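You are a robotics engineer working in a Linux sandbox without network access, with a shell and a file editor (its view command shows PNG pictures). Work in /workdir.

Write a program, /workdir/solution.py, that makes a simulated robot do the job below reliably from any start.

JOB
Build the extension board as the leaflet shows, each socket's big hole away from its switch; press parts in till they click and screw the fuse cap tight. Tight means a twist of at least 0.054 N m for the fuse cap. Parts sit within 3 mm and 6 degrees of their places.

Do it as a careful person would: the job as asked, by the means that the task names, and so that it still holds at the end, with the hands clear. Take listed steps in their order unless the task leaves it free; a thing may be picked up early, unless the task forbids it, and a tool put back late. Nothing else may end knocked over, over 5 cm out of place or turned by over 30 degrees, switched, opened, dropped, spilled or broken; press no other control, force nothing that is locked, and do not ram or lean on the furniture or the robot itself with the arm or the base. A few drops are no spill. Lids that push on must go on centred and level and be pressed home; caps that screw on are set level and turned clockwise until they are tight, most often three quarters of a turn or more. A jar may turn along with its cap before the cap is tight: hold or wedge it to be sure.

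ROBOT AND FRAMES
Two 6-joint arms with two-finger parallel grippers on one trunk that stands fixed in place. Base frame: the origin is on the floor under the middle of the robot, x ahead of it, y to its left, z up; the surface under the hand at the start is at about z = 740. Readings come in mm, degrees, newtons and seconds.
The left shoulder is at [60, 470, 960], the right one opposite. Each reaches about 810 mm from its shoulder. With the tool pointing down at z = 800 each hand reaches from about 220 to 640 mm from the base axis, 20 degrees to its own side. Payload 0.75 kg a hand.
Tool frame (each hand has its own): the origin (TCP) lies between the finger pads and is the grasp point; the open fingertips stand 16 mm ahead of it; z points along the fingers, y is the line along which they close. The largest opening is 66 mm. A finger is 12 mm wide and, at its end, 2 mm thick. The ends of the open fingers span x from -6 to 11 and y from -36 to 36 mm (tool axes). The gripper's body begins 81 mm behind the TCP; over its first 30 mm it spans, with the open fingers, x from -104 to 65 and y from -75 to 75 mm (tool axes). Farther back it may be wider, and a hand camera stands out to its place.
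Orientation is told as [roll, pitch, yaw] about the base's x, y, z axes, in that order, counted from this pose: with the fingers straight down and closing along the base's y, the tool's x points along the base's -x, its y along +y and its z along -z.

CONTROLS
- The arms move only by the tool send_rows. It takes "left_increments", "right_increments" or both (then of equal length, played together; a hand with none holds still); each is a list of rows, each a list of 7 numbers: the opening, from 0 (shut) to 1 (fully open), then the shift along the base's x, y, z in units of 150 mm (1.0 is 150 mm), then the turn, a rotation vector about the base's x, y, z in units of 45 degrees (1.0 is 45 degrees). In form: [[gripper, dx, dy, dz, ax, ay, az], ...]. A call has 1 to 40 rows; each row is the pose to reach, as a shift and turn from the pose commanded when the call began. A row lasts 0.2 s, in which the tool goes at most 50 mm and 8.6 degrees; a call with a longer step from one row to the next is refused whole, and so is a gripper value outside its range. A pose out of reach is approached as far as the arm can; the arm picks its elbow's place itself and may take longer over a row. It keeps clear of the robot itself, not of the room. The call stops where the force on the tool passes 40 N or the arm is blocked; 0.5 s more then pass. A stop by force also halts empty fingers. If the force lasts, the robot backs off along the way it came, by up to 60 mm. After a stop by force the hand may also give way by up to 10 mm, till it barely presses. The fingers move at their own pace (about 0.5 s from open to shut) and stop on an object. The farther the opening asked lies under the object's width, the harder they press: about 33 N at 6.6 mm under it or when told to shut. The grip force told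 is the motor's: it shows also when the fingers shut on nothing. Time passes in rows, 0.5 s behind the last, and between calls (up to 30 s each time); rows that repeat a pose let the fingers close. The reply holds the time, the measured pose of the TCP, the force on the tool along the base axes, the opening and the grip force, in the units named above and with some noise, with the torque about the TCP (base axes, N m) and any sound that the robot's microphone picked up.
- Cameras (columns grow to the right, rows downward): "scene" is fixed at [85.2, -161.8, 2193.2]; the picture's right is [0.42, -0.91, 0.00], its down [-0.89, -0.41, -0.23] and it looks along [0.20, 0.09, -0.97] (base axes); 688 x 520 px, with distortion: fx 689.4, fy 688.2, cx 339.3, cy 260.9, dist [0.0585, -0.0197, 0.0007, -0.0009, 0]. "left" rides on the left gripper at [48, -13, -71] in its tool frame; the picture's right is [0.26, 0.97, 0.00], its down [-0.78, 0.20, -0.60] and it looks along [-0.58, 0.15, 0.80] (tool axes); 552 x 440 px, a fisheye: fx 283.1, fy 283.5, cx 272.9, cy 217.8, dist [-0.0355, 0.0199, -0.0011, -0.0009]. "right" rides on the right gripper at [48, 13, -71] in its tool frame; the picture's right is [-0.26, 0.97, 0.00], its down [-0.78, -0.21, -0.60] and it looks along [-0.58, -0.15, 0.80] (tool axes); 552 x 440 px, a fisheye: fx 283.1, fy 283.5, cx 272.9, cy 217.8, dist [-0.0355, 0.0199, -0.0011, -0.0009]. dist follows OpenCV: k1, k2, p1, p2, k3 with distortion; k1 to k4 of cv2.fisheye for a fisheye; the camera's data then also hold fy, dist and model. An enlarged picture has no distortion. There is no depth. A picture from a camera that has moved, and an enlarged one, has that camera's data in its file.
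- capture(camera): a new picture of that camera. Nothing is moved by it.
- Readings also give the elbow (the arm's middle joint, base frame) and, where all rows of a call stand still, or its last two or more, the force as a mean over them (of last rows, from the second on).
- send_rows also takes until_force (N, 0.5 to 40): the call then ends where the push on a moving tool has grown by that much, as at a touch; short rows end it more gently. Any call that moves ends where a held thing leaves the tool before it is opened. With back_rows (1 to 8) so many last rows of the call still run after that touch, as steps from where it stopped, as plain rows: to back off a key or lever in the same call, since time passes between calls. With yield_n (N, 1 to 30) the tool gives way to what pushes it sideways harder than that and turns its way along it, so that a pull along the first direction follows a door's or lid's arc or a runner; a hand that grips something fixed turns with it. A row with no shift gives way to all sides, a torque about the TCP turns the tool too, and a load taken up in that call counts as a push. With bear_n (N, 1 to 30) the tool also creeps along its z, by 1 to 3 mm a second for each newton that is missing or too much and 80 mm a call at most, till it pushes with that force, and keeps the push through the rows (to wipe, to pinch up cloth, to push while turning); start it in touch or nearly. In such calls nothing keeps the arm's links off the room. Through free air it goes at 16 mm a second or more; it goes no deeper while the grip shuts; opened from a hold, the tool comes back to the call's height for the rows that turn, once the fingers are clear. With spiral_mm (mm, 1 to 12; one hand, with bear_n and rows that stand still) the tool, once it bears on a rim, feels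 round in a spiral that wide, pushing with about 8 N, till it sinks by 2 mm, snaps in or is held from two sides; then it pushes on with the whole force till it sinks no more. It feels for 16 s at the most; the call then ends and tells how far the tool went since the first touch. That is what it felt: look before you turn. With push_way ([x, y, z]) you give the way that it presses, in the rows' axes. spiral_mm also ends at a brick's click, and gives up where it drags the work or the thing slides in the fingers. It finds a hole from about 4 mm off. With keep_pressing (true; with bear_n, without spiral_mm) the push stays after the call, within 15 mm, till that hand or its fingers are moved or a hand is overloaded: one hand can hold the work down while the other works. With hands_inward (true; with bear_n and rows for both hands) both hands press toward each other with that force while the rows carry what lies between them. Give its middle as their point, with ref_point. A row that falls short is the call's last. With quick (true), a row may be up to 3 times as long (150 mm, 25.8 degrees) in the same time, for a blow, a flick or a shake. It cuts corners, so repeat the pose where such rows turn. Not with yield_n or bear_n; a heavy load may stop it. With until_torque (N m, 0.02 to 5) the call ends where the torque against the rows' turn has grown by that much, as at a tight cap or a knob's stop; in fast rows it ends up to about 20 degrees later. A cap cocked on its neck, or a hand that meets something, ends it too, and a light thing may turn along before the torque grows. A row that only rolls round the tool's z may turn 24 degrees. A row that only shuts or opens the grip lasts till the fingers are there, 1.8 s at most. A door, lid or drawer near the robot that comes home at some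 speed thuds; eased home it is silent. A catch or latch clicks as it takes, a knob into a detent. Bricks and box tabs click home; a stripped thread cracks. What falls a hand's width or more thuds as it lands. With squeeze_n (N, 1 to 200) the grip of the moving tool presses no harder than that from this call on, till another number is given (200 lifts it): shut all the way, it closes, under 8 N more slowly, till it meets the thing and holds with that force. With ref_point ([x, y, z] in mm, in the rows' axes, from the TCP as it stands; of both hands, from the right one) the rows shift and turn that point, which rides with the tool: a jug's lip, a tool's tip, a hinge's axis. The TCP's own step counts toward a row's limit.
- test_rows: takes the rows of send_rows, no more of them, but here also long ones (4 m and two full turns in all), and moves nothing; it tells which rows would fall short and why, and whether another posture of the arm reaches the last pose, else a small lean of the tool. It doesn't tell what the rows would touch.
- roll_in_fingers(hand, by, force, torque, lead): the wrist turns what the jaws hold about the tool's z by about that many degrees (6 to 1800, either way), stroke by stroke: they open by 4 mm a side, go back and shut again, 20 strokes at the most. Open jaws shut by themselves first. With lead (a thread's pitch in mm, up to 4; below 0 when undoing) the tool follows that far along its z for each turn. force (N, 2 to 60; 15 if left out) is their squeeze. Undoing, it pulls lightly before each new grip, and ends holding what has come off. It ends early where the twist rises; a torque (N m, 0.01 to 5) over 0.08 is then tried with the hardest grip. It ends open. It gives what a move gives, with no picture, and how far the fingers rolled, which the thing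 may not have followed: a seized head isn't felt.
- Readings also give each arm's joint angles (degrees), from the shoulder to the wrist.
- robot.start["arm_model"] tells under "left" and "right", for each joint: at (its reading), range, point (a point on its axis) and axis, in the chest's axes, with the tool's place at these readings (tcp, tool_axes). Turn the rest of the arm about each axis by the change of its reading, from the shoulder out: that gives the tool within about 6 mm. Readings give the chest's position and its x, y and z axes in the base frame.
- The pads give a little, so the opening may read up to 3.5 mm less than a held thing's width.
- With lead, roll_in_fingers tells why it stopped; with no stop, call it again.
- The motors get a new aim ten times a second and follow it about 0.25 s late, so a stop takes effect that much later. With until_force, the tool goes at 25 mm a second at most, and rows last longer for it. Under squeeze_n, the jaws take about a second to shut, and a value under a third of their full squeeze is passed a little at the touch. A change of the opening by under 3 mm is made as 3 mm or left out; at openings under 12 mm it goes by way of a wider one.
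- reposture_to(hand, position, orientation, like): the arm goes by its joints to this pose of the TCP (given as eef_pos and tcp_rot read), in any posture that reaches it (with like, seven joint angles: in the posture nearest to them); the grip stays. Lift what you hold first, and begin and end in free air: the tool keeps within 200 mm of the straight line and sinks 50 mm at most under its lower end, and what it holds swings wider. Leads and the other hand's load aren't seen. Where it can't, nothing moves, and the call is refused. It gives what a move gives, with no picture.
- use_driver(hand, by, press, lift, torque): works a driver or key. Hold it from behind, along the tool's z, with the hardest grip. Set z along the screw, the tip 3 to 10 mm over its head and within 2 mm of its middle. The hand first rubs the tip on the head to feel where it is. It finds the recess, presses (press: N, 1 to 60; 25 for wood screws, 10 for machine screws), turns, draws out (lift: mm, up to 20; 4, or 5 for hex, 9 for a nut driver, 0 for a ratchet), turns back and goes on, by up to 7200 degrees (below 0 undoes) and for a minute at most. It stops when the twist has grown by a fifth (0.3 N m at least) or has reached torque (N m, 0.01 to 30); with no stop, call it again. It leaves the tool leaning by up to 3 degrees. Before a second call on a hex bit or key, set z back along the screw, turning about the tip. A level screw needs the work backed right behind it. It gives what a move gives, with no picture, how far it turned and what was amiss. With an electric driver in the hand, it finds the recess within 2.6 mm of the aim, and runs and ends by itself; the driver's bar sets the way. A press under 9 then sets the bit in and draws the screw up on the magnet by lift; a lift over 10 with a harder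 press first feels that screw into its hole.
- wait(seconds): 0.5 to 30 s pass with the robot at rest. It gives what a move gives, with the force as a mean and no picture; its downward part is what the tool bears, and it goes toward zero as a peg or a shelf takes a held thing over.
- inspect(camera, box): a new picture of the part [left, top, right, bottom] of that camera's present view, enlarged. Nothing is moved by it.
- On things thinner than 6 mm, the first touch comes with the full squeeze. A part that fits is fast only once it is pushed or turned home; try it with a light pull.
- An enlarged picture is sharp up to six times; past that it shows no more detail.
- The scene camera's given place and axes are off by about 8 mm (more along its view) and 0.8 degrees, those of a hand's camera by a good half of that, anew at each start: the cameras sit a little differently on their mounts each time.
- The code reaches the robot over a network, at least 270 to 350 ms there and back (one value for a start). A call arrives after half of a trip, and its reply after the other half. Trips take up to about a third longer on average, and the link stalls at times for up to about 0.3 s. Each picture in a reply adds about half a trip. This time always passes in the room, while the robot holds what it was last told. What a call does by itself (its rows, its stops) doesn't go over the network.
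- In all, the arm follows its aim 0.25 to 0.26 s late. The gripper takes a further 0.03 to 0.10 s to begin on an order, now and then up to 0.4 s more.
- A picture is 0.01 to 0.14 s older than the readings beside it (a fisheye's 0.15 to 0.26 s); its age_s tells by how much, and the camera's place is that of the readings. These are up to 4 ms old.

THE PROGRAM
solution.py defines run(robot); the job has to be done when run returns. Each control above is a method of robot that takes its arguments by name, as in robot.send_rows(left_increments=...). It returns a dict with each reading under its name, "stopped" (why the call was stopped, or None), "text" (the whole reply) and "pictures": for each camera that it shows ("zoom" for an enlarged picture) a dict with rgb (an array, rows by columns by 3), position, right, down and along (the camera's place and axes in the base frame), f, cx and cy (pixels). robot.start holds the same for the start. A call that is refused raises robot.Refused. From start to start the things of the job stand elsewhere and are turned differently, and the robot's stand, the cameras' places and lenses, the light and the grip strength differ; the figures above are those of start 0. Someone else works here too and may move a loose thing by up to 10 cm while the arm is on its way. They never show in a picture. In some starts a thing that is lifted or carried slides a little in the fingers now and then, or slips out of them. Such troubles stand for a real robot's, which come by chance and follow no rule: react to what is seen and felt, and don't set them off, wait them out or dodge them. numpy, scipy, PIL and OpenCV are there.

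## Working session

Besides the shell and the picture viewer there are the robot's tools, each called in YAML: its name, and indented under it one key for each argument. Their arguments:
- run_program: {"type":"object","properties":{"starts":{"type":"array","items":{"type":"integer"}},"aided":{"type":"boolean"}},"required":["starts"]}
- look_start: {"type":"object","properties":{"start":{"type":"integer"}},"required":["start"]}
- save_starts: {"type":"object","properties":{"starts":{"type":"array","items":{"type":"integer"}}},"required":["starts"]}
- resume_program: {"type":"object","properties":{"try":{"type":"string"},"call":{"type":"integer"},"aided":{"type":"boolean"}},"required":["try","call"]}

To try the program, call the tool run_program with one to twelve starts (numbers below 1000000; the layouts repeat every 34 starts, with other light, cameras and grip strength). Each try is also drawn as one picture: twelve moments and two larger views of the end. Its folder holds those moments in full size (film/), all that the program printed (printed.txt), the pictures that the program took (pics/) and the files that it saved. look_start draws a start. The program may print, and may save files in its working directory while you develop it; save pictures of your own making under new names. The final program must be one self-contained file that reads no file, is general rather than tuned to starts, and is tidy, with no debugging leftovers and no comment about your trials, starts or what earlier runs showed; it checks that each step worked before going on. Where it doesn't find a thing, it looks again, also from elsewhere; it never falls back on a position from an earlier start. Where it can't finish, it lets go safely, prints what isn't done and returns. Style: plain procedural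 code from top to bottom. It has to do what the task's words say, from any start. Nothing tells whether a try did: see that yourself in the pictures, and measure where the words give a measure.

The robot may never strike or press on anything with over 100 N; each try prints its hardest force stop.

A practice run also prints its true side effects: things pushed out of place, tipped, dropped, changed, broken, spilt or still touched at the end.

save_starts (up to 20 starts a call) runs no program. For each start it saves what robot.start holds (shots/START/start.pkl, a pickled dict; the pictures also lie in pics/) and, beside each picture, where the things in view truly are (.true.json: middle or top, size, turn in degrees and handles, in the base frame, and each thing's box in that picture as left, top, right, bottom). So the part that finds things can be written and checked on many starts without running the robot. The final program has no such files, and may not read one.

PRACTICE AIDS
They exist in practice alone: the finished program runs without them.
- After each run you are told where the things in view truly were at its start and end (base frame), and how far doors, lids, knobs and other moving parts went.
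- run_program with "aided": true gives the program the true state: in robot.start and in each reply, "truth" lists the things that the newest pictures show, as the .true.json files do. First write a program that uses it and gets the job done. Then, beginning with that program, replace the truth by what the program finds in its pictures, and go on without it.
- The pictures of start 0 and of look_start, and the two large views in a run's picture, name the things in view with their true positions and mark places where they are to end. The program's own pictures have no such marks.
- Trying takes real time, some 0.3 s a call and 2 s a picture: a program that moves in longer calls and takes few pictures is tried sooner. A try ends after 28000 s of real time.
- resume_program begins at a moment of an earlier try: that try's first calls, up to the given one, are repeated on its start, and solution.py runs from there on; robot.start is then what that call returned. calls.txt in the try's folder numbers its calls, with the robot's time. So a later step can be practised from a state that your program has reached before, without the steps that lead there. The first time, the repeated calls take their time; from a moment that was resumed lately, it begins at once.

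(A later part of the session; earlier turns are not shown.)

```bash
cd /workdir; cat runs/036_start0/printed.txt | cut -c1-150 | head -70
```

```text
[696] board 0.91 [ 0.08  0.1   0.08 -0.01  0.16 -0.08] #1
[699] press 12 [ 0.48 -0.28  1.56  0.14 -0.1  -0.1 ] [ 1.4 -0.4 21.6] 
[700] ROBOT send_rows heard: snap
[700] press 20 [ 0.08 -0.49  0.56  0.15 -0.1  -0.09] [ 5.1  2.8 29.8] 
True
===== 16 cover
[702] plan cover right True 2.0 56.8 [425.15  23.4  789.06] tilts [25, 25] 
[707] look cover [(0.89)] [-1.56 -6.19 -0.16 -0.25 -0.01 -0.28] #2
[709] at grasp [-0.56  0.68 -0.39 -0.08  0.22  0.  ] [-8.6 -4.1  2.7] 
[710] shut 55.9 56.8 [ 1.09  1.33  0.07  0.09 -0.18 -0.11] [-5.1 -2.5  1.1] 
[712] in hand cover [(0.96), (0.91)] [ 0.13  0.34 -0.23  0.12  0.06 -0.09] #3
[718] in hand cover [(0.9), (0.83)] [ 0.49  0.69 -0.03 -0.16  0.33 -0.15] #4
[718] board 0.83 [-0.01  0.28 -0.24 -0.13  0.54  0.2 ] #5
CHECKPOINT above16 718
[718] corners [4.43 6.01] [18.  5.] [26. 25.] [46. 55.] 
[723] in hand cover [(0.87), (0.83)] [ 0.17  0.09 -0.24  0.03  0.14  0.03] #6
[723] board 0.84 [ 0.05 -0.03 -0.42  0.11 -0.31  0.09] #7
[724] above [1 1] [-3.45 -3.23 -1.51 -7.04  9.    0.02] 
[726] dipped [-2.89 -2.92  3.81 -7.05  8.88  0.12] [0.8 1.  1.4] 
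[727] stage [-0.7  -1.49  4.61 -7.37  8.71 -0.51] [-6.1 -7.4 -0.2] 
[728] stage [-1.03 -3.66  2.93 -7.4   0.   -0.66] [-7.7 -9.7  2.9] 
[729] stage [-1.19 -2.18  3.09 -7.11  0.08 -0.66] [ 9.2  7.3 -2.4] 
[730] stage [-0.55  0.53  1.04 -0.26  0.33 -0.74] [ 6.4  6.  -1.1] 
[731] stage [ 0.92 -0.28  0.93  0.02  0.4  -0.16] [ 5.9  7.3 -2.9] 
[735] in hand cover [(0.94), (0.87)] [ 0.31  0.66 -0.35 -0.35 -0.16 -0.12] #8
[735] board 0.69 [ 0.34 -0.15 -0.32 -0.12  0.    0.  ] #9
[735] in? 13.8 [-1.48  2.41 12.97  0.44  0.23 -0.2 ] 
[736] corners [6.34 4.04] [18.  5.] [25. 24.] [45. 55.] 
[741] in hand cover [(0.91), (0.85)] [ 0.33  0.67 -0.25 -0.21 -0.15 -0.21] #10
[741] board 0.8 [-0.15  0.39  0.7   0.04  0.22 -0.17] #11
[742] above [-1  1] [-2.1  -3.28 -1.51 -7.1  -9.2  -0.14] 
[743] dipped [-1.39 -2.    3.9  -7.29 -9.51  0.01] [-3.9 -3.6  0.3] 
[744] stage [ 5.03 -6.68  1.41 -7.21 -9.4  -0.49] [11.  12.5 -2.2] 
[745] stage [ 4.7  -6.56  2.01 -6.87 -0.45 -0.17] [ 8.3  9.6 -3. ] 
[746] stage [ 2.29  2.07  1.36 -6.83 -0.07  0.08] [ 8.8  9.7 -2.9] 
[747] stage [ 1.84  1.72  1.97 -0.17 -0.21  0.24] [ 7.6  8.7 -3. ] 
[748] stage [ 1.1   0.81  4.42 -0.37 -0.48  0.01] [-6.8 -9.1  0.6] 
[752] in hand cover [(0.91), (0.87)] [ 0.44  0.59 -0.14 -0.12  0.02 -0.13] #12
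[752] board 0.81 [-0.19 -0.32  0.13  0.09  0.01  0.18] #13
[752] in? 10.5 [-0.44 -0.04  9.24 -0.48 -0.4  -0.2 ] 
[753] corners [6.42 5.8 ] [18.  5.] [26. 24.] [45. 55.] 
[758] in hand cover [(0.9), (0.86)] [ 0.68  0.66 -0.06 -0.22  0.15 -0.16] #14
[758] board 0.81 [ 0.15  0.31 -0.25 -0.01  0.11 -0.11] #15
[760] above [-1  1] [-2.71 -3.16 -4.1  -6.66 -8.94  0.03] 
[762] dipped [-3.54 -4.11  1.78 -6.55 -8.85  0.02] [0.6 0.3 1. ] 
[763] stage [ 2.18 -5.52  2.98 -6.62 -8.68 -0.1 ] [11.3 15.2 -3.2] 
[764] stage [ 2.25 -3.32  1.66 -6.27 -0.04  0.33] [ 8.8  9.6 -3.4] 
[765] stage [ 1.63  1.83  1.33 -6.42  0.37  0.25] [ 8.7 10.  -2.7] 
[766] stage [1.75 1.56 0.84 0.49 0.28 0.2 ] [ 7.3  8.7 -2.5] 
[767] stage [ 1.06  0.97  4.14 -0.06  0.    0.03] [-5.7 -7.5  0.1] 
[771] in hand cover [(0.93), (0.86)] [ 0.43  0.74 -0.21 -0.15  0.07 -0.17] #16
[771] board 0.82 [-0.16 -0.15 -0.06  0.05 -0.08  0.07] #17
[771] in? 8.6 [-0.25 -0.32  8.19 -0.2  -0.11 -0.01] 
[772] corners [6.44 8.14] [18.  5.] [26. 24.] [45. 55.] 
[777] in hand cover [(0.88), (0.83)] [ 0.52  0.51 -0.18 -0.15  0.14 -0.22] #18
[777] board 0.85 [-0.36 -0.26 -0.03 -0.09  0.1  -0.06] #19
[779] above [1 1] [-2.59 -3.78 -3.   -6.95  9.21  0.02] 
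[781] dipped [-3.23 -2.15  3.94 -7.04  9.09  0.07] [0.8 0.6 0.9] 
[782] stage [ 0.14 -1.83  4.85 -7.48  8.74 -0.43] [-5.9 -8.3  0.6] 
[783] stage [-0.34 -4.98  3.42 -7.28  0.23 -0.16] [ -7.8 -10.5   3.1] 
[784] stage [-0.8   0.    3.18 -7.11  0.19 -0.72] [ 9.7  7.1 -2.9] 
[785] stage [-1.01  0.52  1.69 -0.71  0.3  -0.81] [5.9 3.2 0.1] 
[786] stage [-0.39 -0.53  1.14 -0.16  0.15 -0.16] [ 3.7  4.3 -1.8] 
[790] in hand cover [(0.94), (0.9)] [ 0.48  0.75 -0.24 -0.29  0.37 -0.22] #20
[790] board 0.78 [ 0.38 -0.03  0.19  0.14 -0.07  0.09] #21
[790] in? 12.3 [-0.73  1.16 11.66 -0.12  0.25 -0.31] 
[791] corners [8.41 9.42] [18.  5.] [25. 24.] [46. 55.] 
[796] in hand cover [(0.9), (0.84)] [ 0.69  0.38 -0.07 -0.3   0.45 -0.17] #22
[796] board 0.87 [-0.06  0.36 -0.26 -0.07  0.04 -0.14] #23
[797] above [1 1] [-3.39 -2.8  -2.16 -7.14  8.79 -0.04] 
```

```bash
cd /workdir && ls && wc -l src/*.py dev/*.py && cat build.sh && cat src/00_base.py src/10_shapes.py
```

```text
__pycache__
build.sh
dev
mont.py
pics
runs
shots
solution.py
src
src_old
start0
v
   124 src/00_base.py
    86 src/10_shapes.py
    99 src/15_parts.py
   251 src/20_vision.py
   135 src/30_arms.py
   107 src/40_looking.py
   209 src/45_finding.py
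    95 src/50_clearance.py
   135 src/55_moving.py
    70 src/60_calibrating.py
   141 src/65_planning.py
    37 src/70_surveying.py
   125 src/75_handling.py
   215 src/80_inserting.py
    17 dev/a1.py
    39 dev/a2.py
    44 dev/a3.py
    13 dev/a4.py
    17 dev/a5.py
     7 dev/a6.py
    10 dev/a7.py
    16 dev/a8.py
     4 dev/a9.py
    12 dev/an1.py
    29 dev/an2.py
    15 dev/an3.py
    10 dev/an4.py
    23 dev/b1.py
    11 dev/b2.py
    16 dev/b3.py
    54 dev/bundle.py
    31 dev/bundle2.py
    16 dev/e1.py
    23 dev/e10.py
     9 dev/e11.py
     3 dev/e12.py
    11 dev/e13.py
    17 dev/e14.py
    19 dev/e15.py
    19 dev/e16.py
    15 dev/e17.py
    18 dev/e18.py
    11 dev/e19.py
    36 dev/e2.py
    13 dev/e20.py
    15 dev/e21.py
    17 dev/e22.py
     6 dev/e23.py
    22 dev/e24.py
     6 dev/e25.py
    10 dev/e26.py
     8 dev/e27.py
     4 dev/e28.py
     6 dev/e29.py
    30 dev/e3.py
    30 dev/e4.py
    31 dev/e5.py
    29 dev/e6.py
    25 dev/e7.py
    30 dev/e8.py
    14 dev/e9.py
    26 dev/g1.py
    42 dev/g2.py
    48 dev/g3.py
    26 dev/ins.py
    98 dev/kin0.py
    17 dev/poke.py
    10 dev/r1.py
    11 dev/t1.py
    16 dev/t10.py
    10 dev/t11.py
    10 dev/t12.py
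     6 dev/t13.py
    14 dev/t14.py
     6 dev/t2.py
    17 dev/t3.py
    11 dev/t4.py
    13 dev/t5.py
     4 dev/t6.py
    13 dev/t7.py
    12 dev/t8.py
     9 dev/t9.py
    24 dev/tilt.py
    35 dev/tracing.py
    21 dev/util.py
     8 dev/v1.py
    51 dev/vutil.py
  3248 total
#!/bin/bash
cd /workdir; cat src/[0-8]*.py dev/tracing.py "$@" > solution.py; python3 -m py_compile solution.py
"""Builds the extension board with two arms.

Every part is found by fitting a small solid model to enlarged pictures. The scene camera
gives the map of the table; the hand cameras guide each grasp and each insertion.
Lengths are in mm, angles in degrees, and poses are 4 x 4 matrices in the base frame.
"""
import cv2
import numpy as np
from scipy.linalg import block_diag
from scipy.spatial.transform import Rotation

cv2.setNumThreads(1)

DEG = np.pi / 180
TABLE = 740.0
HANDS = ("left", "right")
UP = np.array([0.0, 0.0, 1.0])


class Setback(Exception):
    """Something didn't go as planned: the hands are cleared and the table is looked over afresh."""


# ---------------------------------------------------------------- poses

def rot(vector):
    """Rotation matrix of a rotation vector in degrees."""
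    return cv2.Rodrigues(np.asarray(vector, float) * DEG)[0]


def rotvec(R):
    return Rotation.from_matrix(R).as_rotvec() / DEG


def turn(axis, angle):
    """Rotation about one axis. Like the functions below it, it also takes whole arrays."""
    angle = np.asarray(angle) * DEG
    R = np.zeros((*angle.shape, 3, 3))
    i, j = (axis + 1) % 3, (axis + 2) % 3
    R[..., axis, axis] = 1
    R[..., i, i] = R[..., j, j] = np.cos(angle)
    R[..., j, i] = np.sin(angle)
    R[..., i, j] = -R[..., j, i]
    return R


def rx(angle):
    return turn(0, angle)


def ry(angle):
    return turn(1, angle)


def rz(angle):
    return turn(2, angle)


def pose(R=np.eye(3), p=(0, 0, 0)):
    T = np.zeros((*np.broadcast_shapes(R.shape[:-2], np.shape(p)[:-1]), 4, 4))
    T[..., :3, :3], T[..., :3, 3], T[..., 3, 3] = R, p, 1
    return T


def at(x, y, z, yaw=0.0):
    return pose(rz(yaw), (x, y, z))


def inv(T):
    R = T[..., :3, :3].swapaxes(-1, -2)
    return pose(R, -(R @ T[..., :3, 3:])[..., 0])


def apply(T, points):
    return np.asarray(points, float) @ T[..., :3, :3].swapaxes(-1, -2) + (T[:, None, :3, 3] if T.ndim > 2 else T[:3, 3])


def shifted(T, shift):
    return pose(T[..., :3, :3], T[..., :3, 3] + shift)


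def raised(T, height):
    return shifted(T, np.multiply.outer(height, UP))


def nudged(T, twist):
    """T shifted by twist[:3] and turned about its own origin by twist[3:], in base axes."""
    return pose(rot(twist[3:]) @ T[:3, :3], T[:3, 3] + twist[:3])


def twist_to(A, B):
    """The twist that nudges A onto B."""
    return np.r_[B[:3, 3] - A[:3, 3], rotvec(B[:3, :3] @ A[:3, :3].T)]


def norm(vector):
    return float(np.linalg.norm(vector))


def angle_between(a, b):
    return np.arctan2(norm(np.cross(a, b)), np.dot(a, b)) / DEG


def wrap(angle):
    return (angle + 180) % 360 - 180


def heading(vector):
    vector = np.asarray(vector)
    return np.arctan2(vector[..., 1], vector[..., 0]) / DEG


def lever(offset):
    """Carries a twist about one point over to a point that lies at this offset from it."""
    L = np.eye(6)
    L[:3, 3:] = np.cross(np.eye(3), offset).T * DEG
    return L


def spread(shift, turn):
    """Covariance of a pose from the standard deviations of its shift and its turn."""
    return np.diag(np.r_[np.broadcast_to(shift, 3), np.broadcast_to(turn, 3)] ** 2.0)


# ---------------------------------------------------------------- solid models

NEAR = 12.0
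COLOURS = {name: np.array(rgb, float) for name, rgb in {
    "table": (125, 125, 123), "white": (210, 205, 195), "ivory": (185, 181, 168), "floor": (150, 146, 134),
    "shade": (68, 67, 63), "clip": (165, 160, 147), "grey": (130, 130, 131), "dark": (45, 46, 46), "black": (28, 28, 28),
    "steel": (170, 168, 165), "red": (175, 45, 36), "rocker": (155, 48, 42), "green": (52, 140, 65),
    "blue": (58, 110, 180), "orange": (195, 108, 38), "brass": (120, 92, 28), "wood": (150, 112, 68)}.items()}
OPPONENT = np.array([[0.58, 1.0, 0.6], [0.58, -1.0, 0.6], [0.58, 0.0, -1.2]], np.float32)


def rectangle(length, width, x=0.0, y=0.0, radius=0.0):
    corners = []
    for k, (sx, sy) in enumerate(((1, 1), (-1, 1), (-1, -1), (1, -1))):
        for angle in np.linspace(0, 90, 4 if radius > 2 else 2) if radius else (0,):
            corners.append((x + sx * (length / 2 - radius) + radius * np.cos((90 * k + angle) * DEG),
                            y + sy * (width / 2 - radius) + radius * np.sin((90 * k + angle) * DEG)))
    return np.array(corners)


def circle(diameter, x=0.0, y=0.0):
    angles = np.arange(24) * 15 * DEG
    return np.c_[np.cos(angles), np.sin(angles)] * diameter * 0.503 + (x, y)


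def level(outline, z):
    return np.c_[outline, np.full(len(outline), z)]


def patch(outline, z, colour):
    """A printed mark: one face that looks upward. A face is (rings, colour, starts a surface)."""
    return [([level(outline, z + 0.1)], colour, True)]


def walls(low, high, colour):
    """The faces between two rings; those that meet at a slight angle make one surface."""
    faces = []
    for k in range(len(low)):
        j = (k + 1) % len(low)
        corner = angle_between(low[k] - low[k - 1], low[j] - low[k]) > 35
        faces.append(([np.array([low[k], low[j], high[j], high[k]])], colour, corner or k == 0))
    return faces


def prism(outline, bottom, top, colour, holes=()):
    rings = [outline] + [hole[::-1] for hole in holes]
    faces = [([level(ring, top) for ring in rings], colour, True),
             ([level(ring[::-1], bottom) for ring in rings], colour, True)]
    for ring in rings:
        faces += walls(level(ring, bottom), level(ring, top), colour)
    return faces


def lathe(profile, x=0.0, y=0.0):
    """A round part from (diameter, height, colour of the face that ends there), going up its outside."""
    rings = [level(circle(diameter, x, y), z) for diameter, z, _ in profile]
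    faces = [([rings[0][::-1]], profile[0][2], True), ([rings[-1]], profile[-1][2], True)]
    for low, high, (diameter, z, colour) in zip(rings, rings[1:], profile[1:]):
        if low[0, 2] == z:
            faces.append(([low, high[::-1]] if low[0, 0] > high[0, 0] else [high[::-1], low], colour, True))
        else:
            faces += walls(low, high, colour)
    return faces


def placed(faces, T):
    return [([apply(T, ring) for ring in rings], colour, new) for rings, colour, new in faces]


def solid(faces):
    """Packs faces into the arrays that are drawn."""
    points, slices, normals, count = [], [], [], 0
    for rings, _, _ in faces:
        normal = np.cross(rings[0], np.roll(rings[0], -1, 0)).sum(0)
        normals.append(normal / norm(normal))
        slices.append([])
        for ring in rings:
            slices[-1].append(slice(count, count + len(ring)))
            points.append(ring)
            count += len(ring)
    return {"points": np.vstack(points), "rings": slices, "normals": np.array(normals),
            "starts": np.array([rings[0].start for rings in slices]),
            "colours": np.array([COLOURS[colour] for _, colour, _ in faces]),
            "surfaces": np.cumsum([new for _, _, new in faces]) - 1}
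```

```bash
cd /workdir && cat src/15_parts.py src/20_vision.py
```

```text
# ---------------------------------------------------------------- the parts
# The board's frame has its origin under the middle of the shell, x along its length away from the
# surge guard and y toward the sockets. Each part's frame has its origin under its middle.

COLUMNS = (-56, -4, 48, 100)
RAIL_PLACES = {"live rail": (-27, "red"), "neutral rail": (0, "dark"), "earth rail": (27, "green")}
SHELL_WALL = prism(rectangle(268, 112, radius=4.8), 0, 34, "ivory", [rectangle(260.3, 104.3)])


def shell_faces():
    faces = SHELL_WALL + prism(rectangle(260.8, 104.8), 0.5, 6, "floor")
    for y, colour in RAIL_PLACES.values():
        faces += patch(rectangle(168, 12, 20, y), 6, colour)
        for end in (1, -1):
            faces += prism(rectangle(3, 18.5, 20 + end * 102, y), 6, 13, "clip")
            for side in (1, -1):
                faces += prism(rectangle(14, 2.8, 20 + end * 93.7, y + side * 8), 6, 13, "clip")
    faces += prism(rectangle(30.7, 46.5, -108), 6, 11.6, "clip", [rectangle(25, 41, -108)])
    return faces + patch(rectangle(22, 36, -108), 6, "orange")


def rail_faces(colour):
    faces = prism(rectangle(200, 12), 0, 3.5, colour) + prism(rectangle(196, 7.7), 3.5, 15.3, colour)
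    faces += patch(rectangle(188, 2.2), 15.3, "brass")
    for k in range(4):
        faces += prism(rectangle(9, 5.4, (k - 1.5) * 52), 15.3, 16, "brass")
    return faces


def plate_holes(socket, switch, charger, holder, lamp):
    holes = [rectangle(*charger, -106, 24), circle(holder, -113, -30), circle(lamp, -86, -30)]
    for x in COLUMNS:
        holes += [rectangle(*socket, x, 24), rectangle(*switch, x, -30)]
    return holes


def module_faces(body, head, colour):
    """The edges are slightly rounded, so the boxes are drawn a trifle smaller than they are."""
    return (prism(rectangle(*np.subtract(body, 0.4)), 0.1, 16, "dark")
            + prism(rectangle(*np.subtract(head, 0.2), radius=1.1), 16, 27.9, colour))


def charger_faces():
    faces = module_faces((18, 40), (22, 45), "grey")
    for y in (9.5, -9.5):
        faces += patch(rectangle(7, 13.6, 0, y), 27.9, "white") + patch(rectangle(5.4, 12, 0, y), 28, "black")
    return faces


FUSE_IN_BLOCK = at(54, 0, 4)


def block_faces():
    return prism(rectangle(153, 36, radius=1.5), 0, 16, "wood",
                 [circle(11.6, -54), circle(15.6, 0), circle(8.3, 54)])


# Sections of a finger in the tool's frame: z, its span in x, and its span outward from the pad.
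FINGER = np.array([(16, -2.2, 7.8, 0, 1.7), (-14, -13.4, 13.5, 3.1, 15.6), (-35, -30, 26, 4, 25),
                   (-80, -33, 28, 4, 30)])


def finger_faces(opening):
    """The two fingers in the tool's frame, a little larger than they are."""
    faces = []
    for side in (1, -1):
        rings = []
        for z, x0, x1, y0, y1 in FINGER + (1, -1.2, 1.2, -0.8, 1):
            low, high = sorted((side * (opening / 2 + y0), side * (opening / 2 + y1)))
            rings.append(np.array([(x1, high, z), (x0, high, z), (x0, low, z), (x1, low, z)]))
        faces += [([rings[0]], "black", True)]
        for end, root in zip(rings, rings[1:]):
            faces += walls(root, end, "black")
    return faces


FACES = {
    "shell": shell_faces(),
    **{name: rail_faces(colour) for name, (_, colour) in RAIL_PLACES.items()},
    "surge guard": prism(rectangle(23.8, 39.8, radius=1.2), 0.1, 15.9, "orange"),
    "frame": prism(rectangle(268, 112, radius=4.5), 5, 11, "dark",
                   plate_holes((37, 41), (19, 26), (19, 41), 15, 11)),
    "charger": charger_faces(),
    "socket": module_faces((36, 40), (44, 45), "white") + patch(circle(8.3, 0, 11.7), 27.9, "black")
    + patch(circle(5.9, 9.5, -10.5), 27.9, "black") + patch(circle(5.9, -9.5, -10.5), 27.9, "black"),
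    "switch": module_faces((18, 25), (22, 30), "white") + prism(rectangle(15.8, 23.8), 27.9, 28.9, "rocker"),
    "holder": lathe([(11.6, 0, "dark"), (14, 1.2, "dark"), (14, 16, "dark"), (19.6, 16, "dark"), (19.6, 28, "dark"),
                     (12.1, 28, "dark"), (12.1, 36, "brass")]) + patch(circle(7), 36, "black"),
    "lamp": lathe([(8.2, 0, "dark"), (10, 1, "dark"), (10, 16, "dark"), (14, 16, "green"), (14, 28.4, "green"),
                   (11.1, 30, "green")]),
    "cover": prism(rectangle(268, 112, radius=4.8), 0, 10, "blue",
                   plate_holes((45.4, 46.4), (23.4, 31.4), (23.4, 46.4), 21, 15)),
    "fuse": prism(circle(6), 0, 32, "steel"),
    "cap": lathe([(22.3, 0, "dark"), (22.3, 22.3, "dark"), (20.4, 23.3, "dark")]),
    "block": block_faces(),
}
MODELS = {name: solid(faces) for name, faces in FACES.items()}


# ---------------------------------------------------------------- drawing and fitting models

def project(picture, points):
    """Pixels and depths of points in the base frame."""
    X = apply(inv(picture["pose"]), points)
    depth = np.maximum(X[..., 2], 1e-3)
    return picture["f"] * X[..., :2] / depth[..., None] + picture["centre"], X[..., 2]


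def clip_near(ring):
    """The part of a polygon (camera frame) that lies in front of the camera."""
    ahead = ring[:, 2] > NEAR
    if ahead.all() or not ahead.any():
        return ring[ahead]
    kept = []
    for a, b in zip(ring, np.roll(ring, -1, 0)):
        if a[2] > NEAR:
            kept.append(a)
        if (a[2] > NEAR) != (b[2] > NEAR):
            kept.append(a + (b - a) * (NEAR - a[2]) / (b[2] - a[2]))
    return np.array(kept)


def draw(picture, things, window):
    """Draws (model, pose) pairs: the inverse depth and the face number of each pixel.

    Also gives the colour, the thing and the surface of each face; face 0 is the background.
    """
    x0, y0, x1, y1 = window
    f, centre = picture["f"], picture["centre"] - (x0, y0)
    size = np.array([x1 - x0, y1 - y0])
    nearness = np.zeros(size[::-1], np.float32)
    faces = np.zeros(size[::-1], np.int32)
    ray_x, ray_y = ((np.arange(size[k], dtype=np.float32) - np.float32(centre[k])) / np.float32(f)
                    for k in (0, 1))
    colours, owners, surfaces = [COLOURS["table"][None]], [[-1]], [[-1]]
    first = 1
    for number, (model, T) in enumerate(things):
        M = inv(picture["pose"]) @ T
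        X = apply(M, model["points"])
        normals = model["normals"] @ M[:3, :3].T
        starts = model["starts"]
        offsets = np.sum(normals * X[starts], 1)
        pixels = f * X[:, :2] / np.maximum(X[:, 2:], NEAR) + centre
        low, high = np.minimum.reduceat(pixels, starts), np.maximum.reduceat(pixels, starts)
        cut = np.minimum.reduceat(X[:, 2], starts) <= NEAR
        shown = (offsets < -0.02) & (np.maximum.reduceat(X[:, 2], starts) > NEAR)
        shown &= cut | ((high > 0).all(1) & (low < size).all(1))
        for k in np.flatnonzero(shown):
            if cut[k]:
                rings = [clip_near(X[ring]) for ring in model["rings"][k]]
                rings = [f * ring[:, :2] / ring[:, 2:] + centre for ring in rings if len(ring)]
                low[k], high[k] = rings[0].min(0), rings[0].max(0)
            else:
                rings = [pixels[ring] for ring in model["rings"][k]]
            left, top = max(int(low[k, 0]), 0), max(int(low[k, 1]), 0)
            right, bottom = min(int(high[k, 0]) + 2, size[0]), min(int(high[k, 1]) + 2, size[1])
            if right <= left or bottom <= top:
                continue
            mask = np.zeros((bottom - top, right - left), np.uint8)
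            cv2.fillPoly(mask, [np.rint((ring - (left, top)) * 16).astype(np.int32) for ring in rings],
                         1, shift=4)
            a, b, c = (normals[k] / offsets[k]).astype(np.float32)
            plane = (a * ray_x[left:right] + c) + (b * ray_y[top:bottom, None])
            np.minimum(plane, np.float32(1 / max(X[model["rings"][k][0], 2].min(), NEAR)), out=plane)
            front = mask.view(bool) & (plane > nearness[top:bottom, left:right])
            np.copyto(nearness[top:bottom, left:right], plane, where=front)
            np.copyto(faces[top:bottom, left:right], first + k, where=front)
        light = 0.47 + 0.53 * np.maximum(model["normals"] @ T[2, :3], -0.3)
        colours.append(model["colours"] * light[:, None])
        owners.append(np.full(len(starts), number))
        surfaces.append(model["surfaces"] + first)
        first += len(starts)
    return nearness, faces, np.vstack(colours), np.concatenate(owners), np.concatenate(surfaces)


def model_edges(picture, model, T, others=(), margin=0, count=500):
    """Points on the edges of a model that the picture should show, given what hides them.

    Gives the points (model frame), the edges' normals in the picture and the colours on the
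    side that each normal points away from and toward.
    """
    height, width = picture["rgb"].shape[:2]
    pixels, depth = project(picture, apply(T, model["points"]))
    low, high = np.array([-margin, -margin]), np.array([width + margin, height + margin])
    if depth.min() > NEAR:
        low, high = np.maximum(low, pixels.min(0) - 8), np.minimum(high, pixels.max(0) + 8)
    if (high - low < 12).any() or depth.max() < NEAR:
        return None
    window = (*low.astype(int), *high.astype(int))
    nearness, faces, colours, owners, surfaces = draw(picture, [(model, T), *others], window)
    surface = surfaces[faces]
    border = np.zeros(surface.shape, bool)
    border[:, :-1] = surface[:, 1:] != surface[:, :-1]
    across = np.zeros(surface.shape, bool)
    across[:-1] = surface[1:] != surface[:-1]
    border |= across
    border[:5], border[-5:], border[:, :5], border[:, -5:] = False, False, False, False
    v, u = np.nonzero(border)
    v2, u2 = v + across[v, u], u + ~across[v, u]
    second = nearness[v2, u2] > nearness[v, u]
    v, v2, u, u2 = (np.where(second, b, a) for a, b in ((v, v2), (v2, v), (u, u2), (u2, u)))
    own = np.flatnonzero(owners[faces[v, u]] == 0)
    rng = np.random.default_rng(0)
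    own = rng.permutation(own)[:4 * count]
    if len(own) < 10:
        return None
    v, u, v2, u2 = v[own], u[own], v2[own], u2[own]
    dy, dx = (grid.ravel() for grid in np.mgrid[-4:5, -4:5])
    weights = np.exp(-(dx ** 2 + dy ** 2) / 10.0)
    patch = surface[v[:, None] + dy.clip(-3, 3), u[:, None] + dx.clip(-3, 3)]
    inner, outer = patch == surface[v, u][:, None], patch == surface[v2, u2][:, None]
    normals = ((outer * 1.0 - inner) * weights) @ np.c_[dx, dy]
    length = np.linalg.norm(normals, axis=1)
    normals /= length[:, None] + 1e-9
    sides = []
    for way in (-2, 2):
        sides.append(faces[np.rint(v + way * normals[:, 1]).astype(int),
                           np.rint(u + way * normals[:, 0]).astype(int)])
    inside, outside = colours[sides[0]], colours[sides[1]]
    contrast = np.linalg.norm(outside - inside, axis=1) / np.linalg.norm(outside + inside + 30, axis=1)
    keep = np.flatnonzero((length > 12) & (contrast > 0.07))
    if len(keep) < 10:
        return None
    direction = (heading(normals[keep]) // 20 % 9).astype(int)
    keep = keep[np.argsort(rng.random(len(keep)) * np.bincount(direction)[direction] ** 0.6)[:count]]
    rays = np.c_[(np.c_[u, v] + window[:2] - picture["centre"]) / picture["f"], np.ones(len(u))]
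    points = apply(inv(T) @ picture["pose"], rays[keep] / nearness[v, u][keep, None])
    return {"points": points, "normals": normals[keep], "inside": inside[keep], "outside": outside[keep],
            "faint": contrast[keep] < 0.2}


def sample(image, pixels):
    pixels = pixels.astype(np.float32)
    return cv2.remap(image, pixels[..., 0], pixels[..., 1], cv2.INTER_LINEAR,
                     borderMode=cv2.BORDER_REPLICATE)


def edge_strength(before, after, edges):
    """How much a step in colour is like the expected one, from 0 to 1. Light can reverse a faint one."""
    expected = (edges["outside"] - edges["inside"]) @ OPPONENT
    expected /= np.linalg.norm(expected, axis=1, keepdims=True)
    step = (after - before) @ OPPONENT
    along = np.einsum("nkc,nc->nk", step, expected.astype(np.float32))
    along = np.maximum(along, along * np.float32(-0.6 * edges["faint"][:, None]))
    size = np.linalg.norm(step, axis=2) + 1e-3
    relative = along * (along / size) ** 2 / ((before + after).mean(2) + 40)
    return relative / (relative + 0.06), along


def find_edges(picture, edges, pixels, reach):
    """The best matching edge along each normal: its offset in pixels and its strength."""
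    steps = np.arange(-reach - 2, reach + 3)
    profile = sample(picture["smooth"], pixels[:, None] + edges["normals"][:, None] * steps[:, None])
    strength, slope = edge_strength(profile[:, :-2], profile[:, 2:], edges)
    peak = (slope[:, 1:-1] >= slope[:, :-2]) & (slope[:, 1:-1] > slope[:, 2:])
    merit = strength[:, 1:-1] * peak * np.exp(-0.7 * (steps[2:-2] / reach) ** 2)
    best = merit.argmax(1)
    rows = np.arange(len(best))
    a, b, c = (slope[rows, best + k] for k in range(3))
    offset = best - reach + 0.5 * (a - c) / np.minimum(a - 2 * b + c, -1e-6)
    height, width = picture["rgb"].shape[:2]
    seen = ((pixels > 3) & (pixels < (width - 4, height - 4))).all(1) & (profile.sum(2).min(1) > 1)
    found = seen & (merit[rows, best] > 0.1)
    return np.where(found, offset, 99.0), np.where(found, strength[rows, best + 1], 0.0), seen


def pixel_motion(picture, T, points):
    """Pixels of model points, and how they move with a twist of the model."""
    arms = points @ T[:3, :3].T
    pixels, depth = project(picture, arms + T[:3, 3])
    axes = picture["pose"][:3, :3].T
    slopes = (pixels - picture["centre"]) / picture["f"]
    by_shift = (axes[:2] - slopes[:, :, None] * axes[2]) * (picture["f"] / depth)[:, None, None]
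    return pixels, np.concatenate([by_shift, np.cross(arms[:, None], by_shift) * DEG], 2)


def refine(picture, model, T, prior, covariance, others=(), reaches=(12, 6, 3)):
    """Moves a model onto its edges in the picture; the prior holds what they leave open.

    A seventh unknown lets the model swell by a tenth of a mm, so that a small part's size says
    little about its distance.
    """
    stiffness = np.linalg.inv(block_diag(covariance, 0.1 ** 2))
    for reach in reaches:
        edges = model_edges(picture, model, T, others)
        if edges is None:
            return None
        for cutoff in np.geomspace(reach + 1, reach / 2 + 0.5, 5):
            pixels, motion = pixel_motion(picture, T, edges["points"])
            offset, strength, seen = find_edges(picture, edges, pixels, reach)
            J = np.einsum("nk,nkj->nj", edges["normals"], motion)
            zoom, outward = np.linalg.norm(J[:, :3], axis=1), pixels - pixels.mean(0)
            J = np.c_[J, np.sum(edges["normals"] * outward, 1) * zoom / np.sqrt(outward.var(0).sum())]
            weight = strength * np.maximum(1 - (offset / cutoff) ** 2, 0) ** 2
            weight *= min(1, 60 / len(weight)) / ((0.2 * reach) ** 2 + (0.1 * zoom) ** 2)
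            information = J.T @ (J * weight[:, None]) + stiffness
            pull = J.T @ (weight * offset) + stiffness[:, :6] @ twist_to(T, prior)
            T = nudged(T, np.linalg.solve(information, pull)[:6])
    pixels, depth = project(picture, apply(T, edges["points"]))
    offset, strength, seen = find_edges(picture, edges, pixels, 3)
    matched = (np.abs(offset) < np.hypot(1.4, 0.18 * picture["f"] / depth)) * np.minimum(strength / 0.35, 1)
    return {"pose": T, "covariance": np.linalg.inv(information)[:6, :6],
            "score": matched.sum() / max(seen.sum(), 10), "edges": edges, "matched": matched}


def rough_poses(picture, model, prior, covariance, others=(), count=3):
    """Tries many poses out of the prior's spread and gives the few that match best."""
    edges = model_edges(picture, model, prior, others, margin=40, count=120)
    if edges is None:
        return []
    pixels, motion = pixel_motion(picture, prior, edges["points"])
    J = np.einsum("nk,nkj->nj", edges["normals"], motion)
    root = np.linalg.cholesky(covariance)
    _, sizes, axes = np.linalg.svd(J @ root / np.sqrt(len(J)), full_matrices=False)
    basis = root @ axes.T
    rng = np.random.default_rng(0)
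    blur = float(np.clip(np.prod(np.maximum(sizes[:3], 3)) ** (1 / 3) / 2.5, 2.5, 12))
    tries = rng.normal(size=(2000, 6)) * np.where(sizes > blur, 1.25, 0.5)
    height, width = picture["rgb"].shape[:2]
    for _ in range(3):
        moved = pixels[:, None] + np.einsum("nkj,hj->nhk", motion @ basis, tries)
        side = edges["normals"][:, None] * blur
        strength = edge_strength(sample(picture["smooth"], moved - side),
                                 sample(picture["smooth"], moved + side), edges)[0]
        seen = ((moved > 0) & (moved < (width, height))).all(2)
        merit = np.where(seen, strength, 0.2).mean(0) - 0.003 * (tries ** 2).sum(1)
        ranked = tries[np.argsort(-merit)]
        best = []
        while len(best) < 6 and len(ranked):
            best.append(ranked[0])
            ranked = ranked[np.linalg.norm((ranked - ranked[0]) * sizes, axis=1) > 1.5 * blur]
        jitter = rng.normal(size=(600, 6)) * np.minimum(0.7 * blur / (sizes + 1e-6), 0.7)
        jitter[:len(best)] = 0
        tries = np.resize(best, (600, 6)) + jitter
        blur = max(0.55 * blur, 2.0)
    return [nudged(prior, basis @ z) for z in best[:count]]


def locate(picture, model, prior, covariance, others=(), good=0.8):
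    """The pose of a model in a picture, near the prior; None if it is not in view."""
    fits = []
    for T in rough_poses(picture, model, prior, covariance, others):
        fit = refine(picture, model, T, prior, covariance, others)
        if fit:
            fits.append(fit)
            if fit["score"] > good:
                break
    return max(fits, key=lambda fit: fit["score"], default=None)
```

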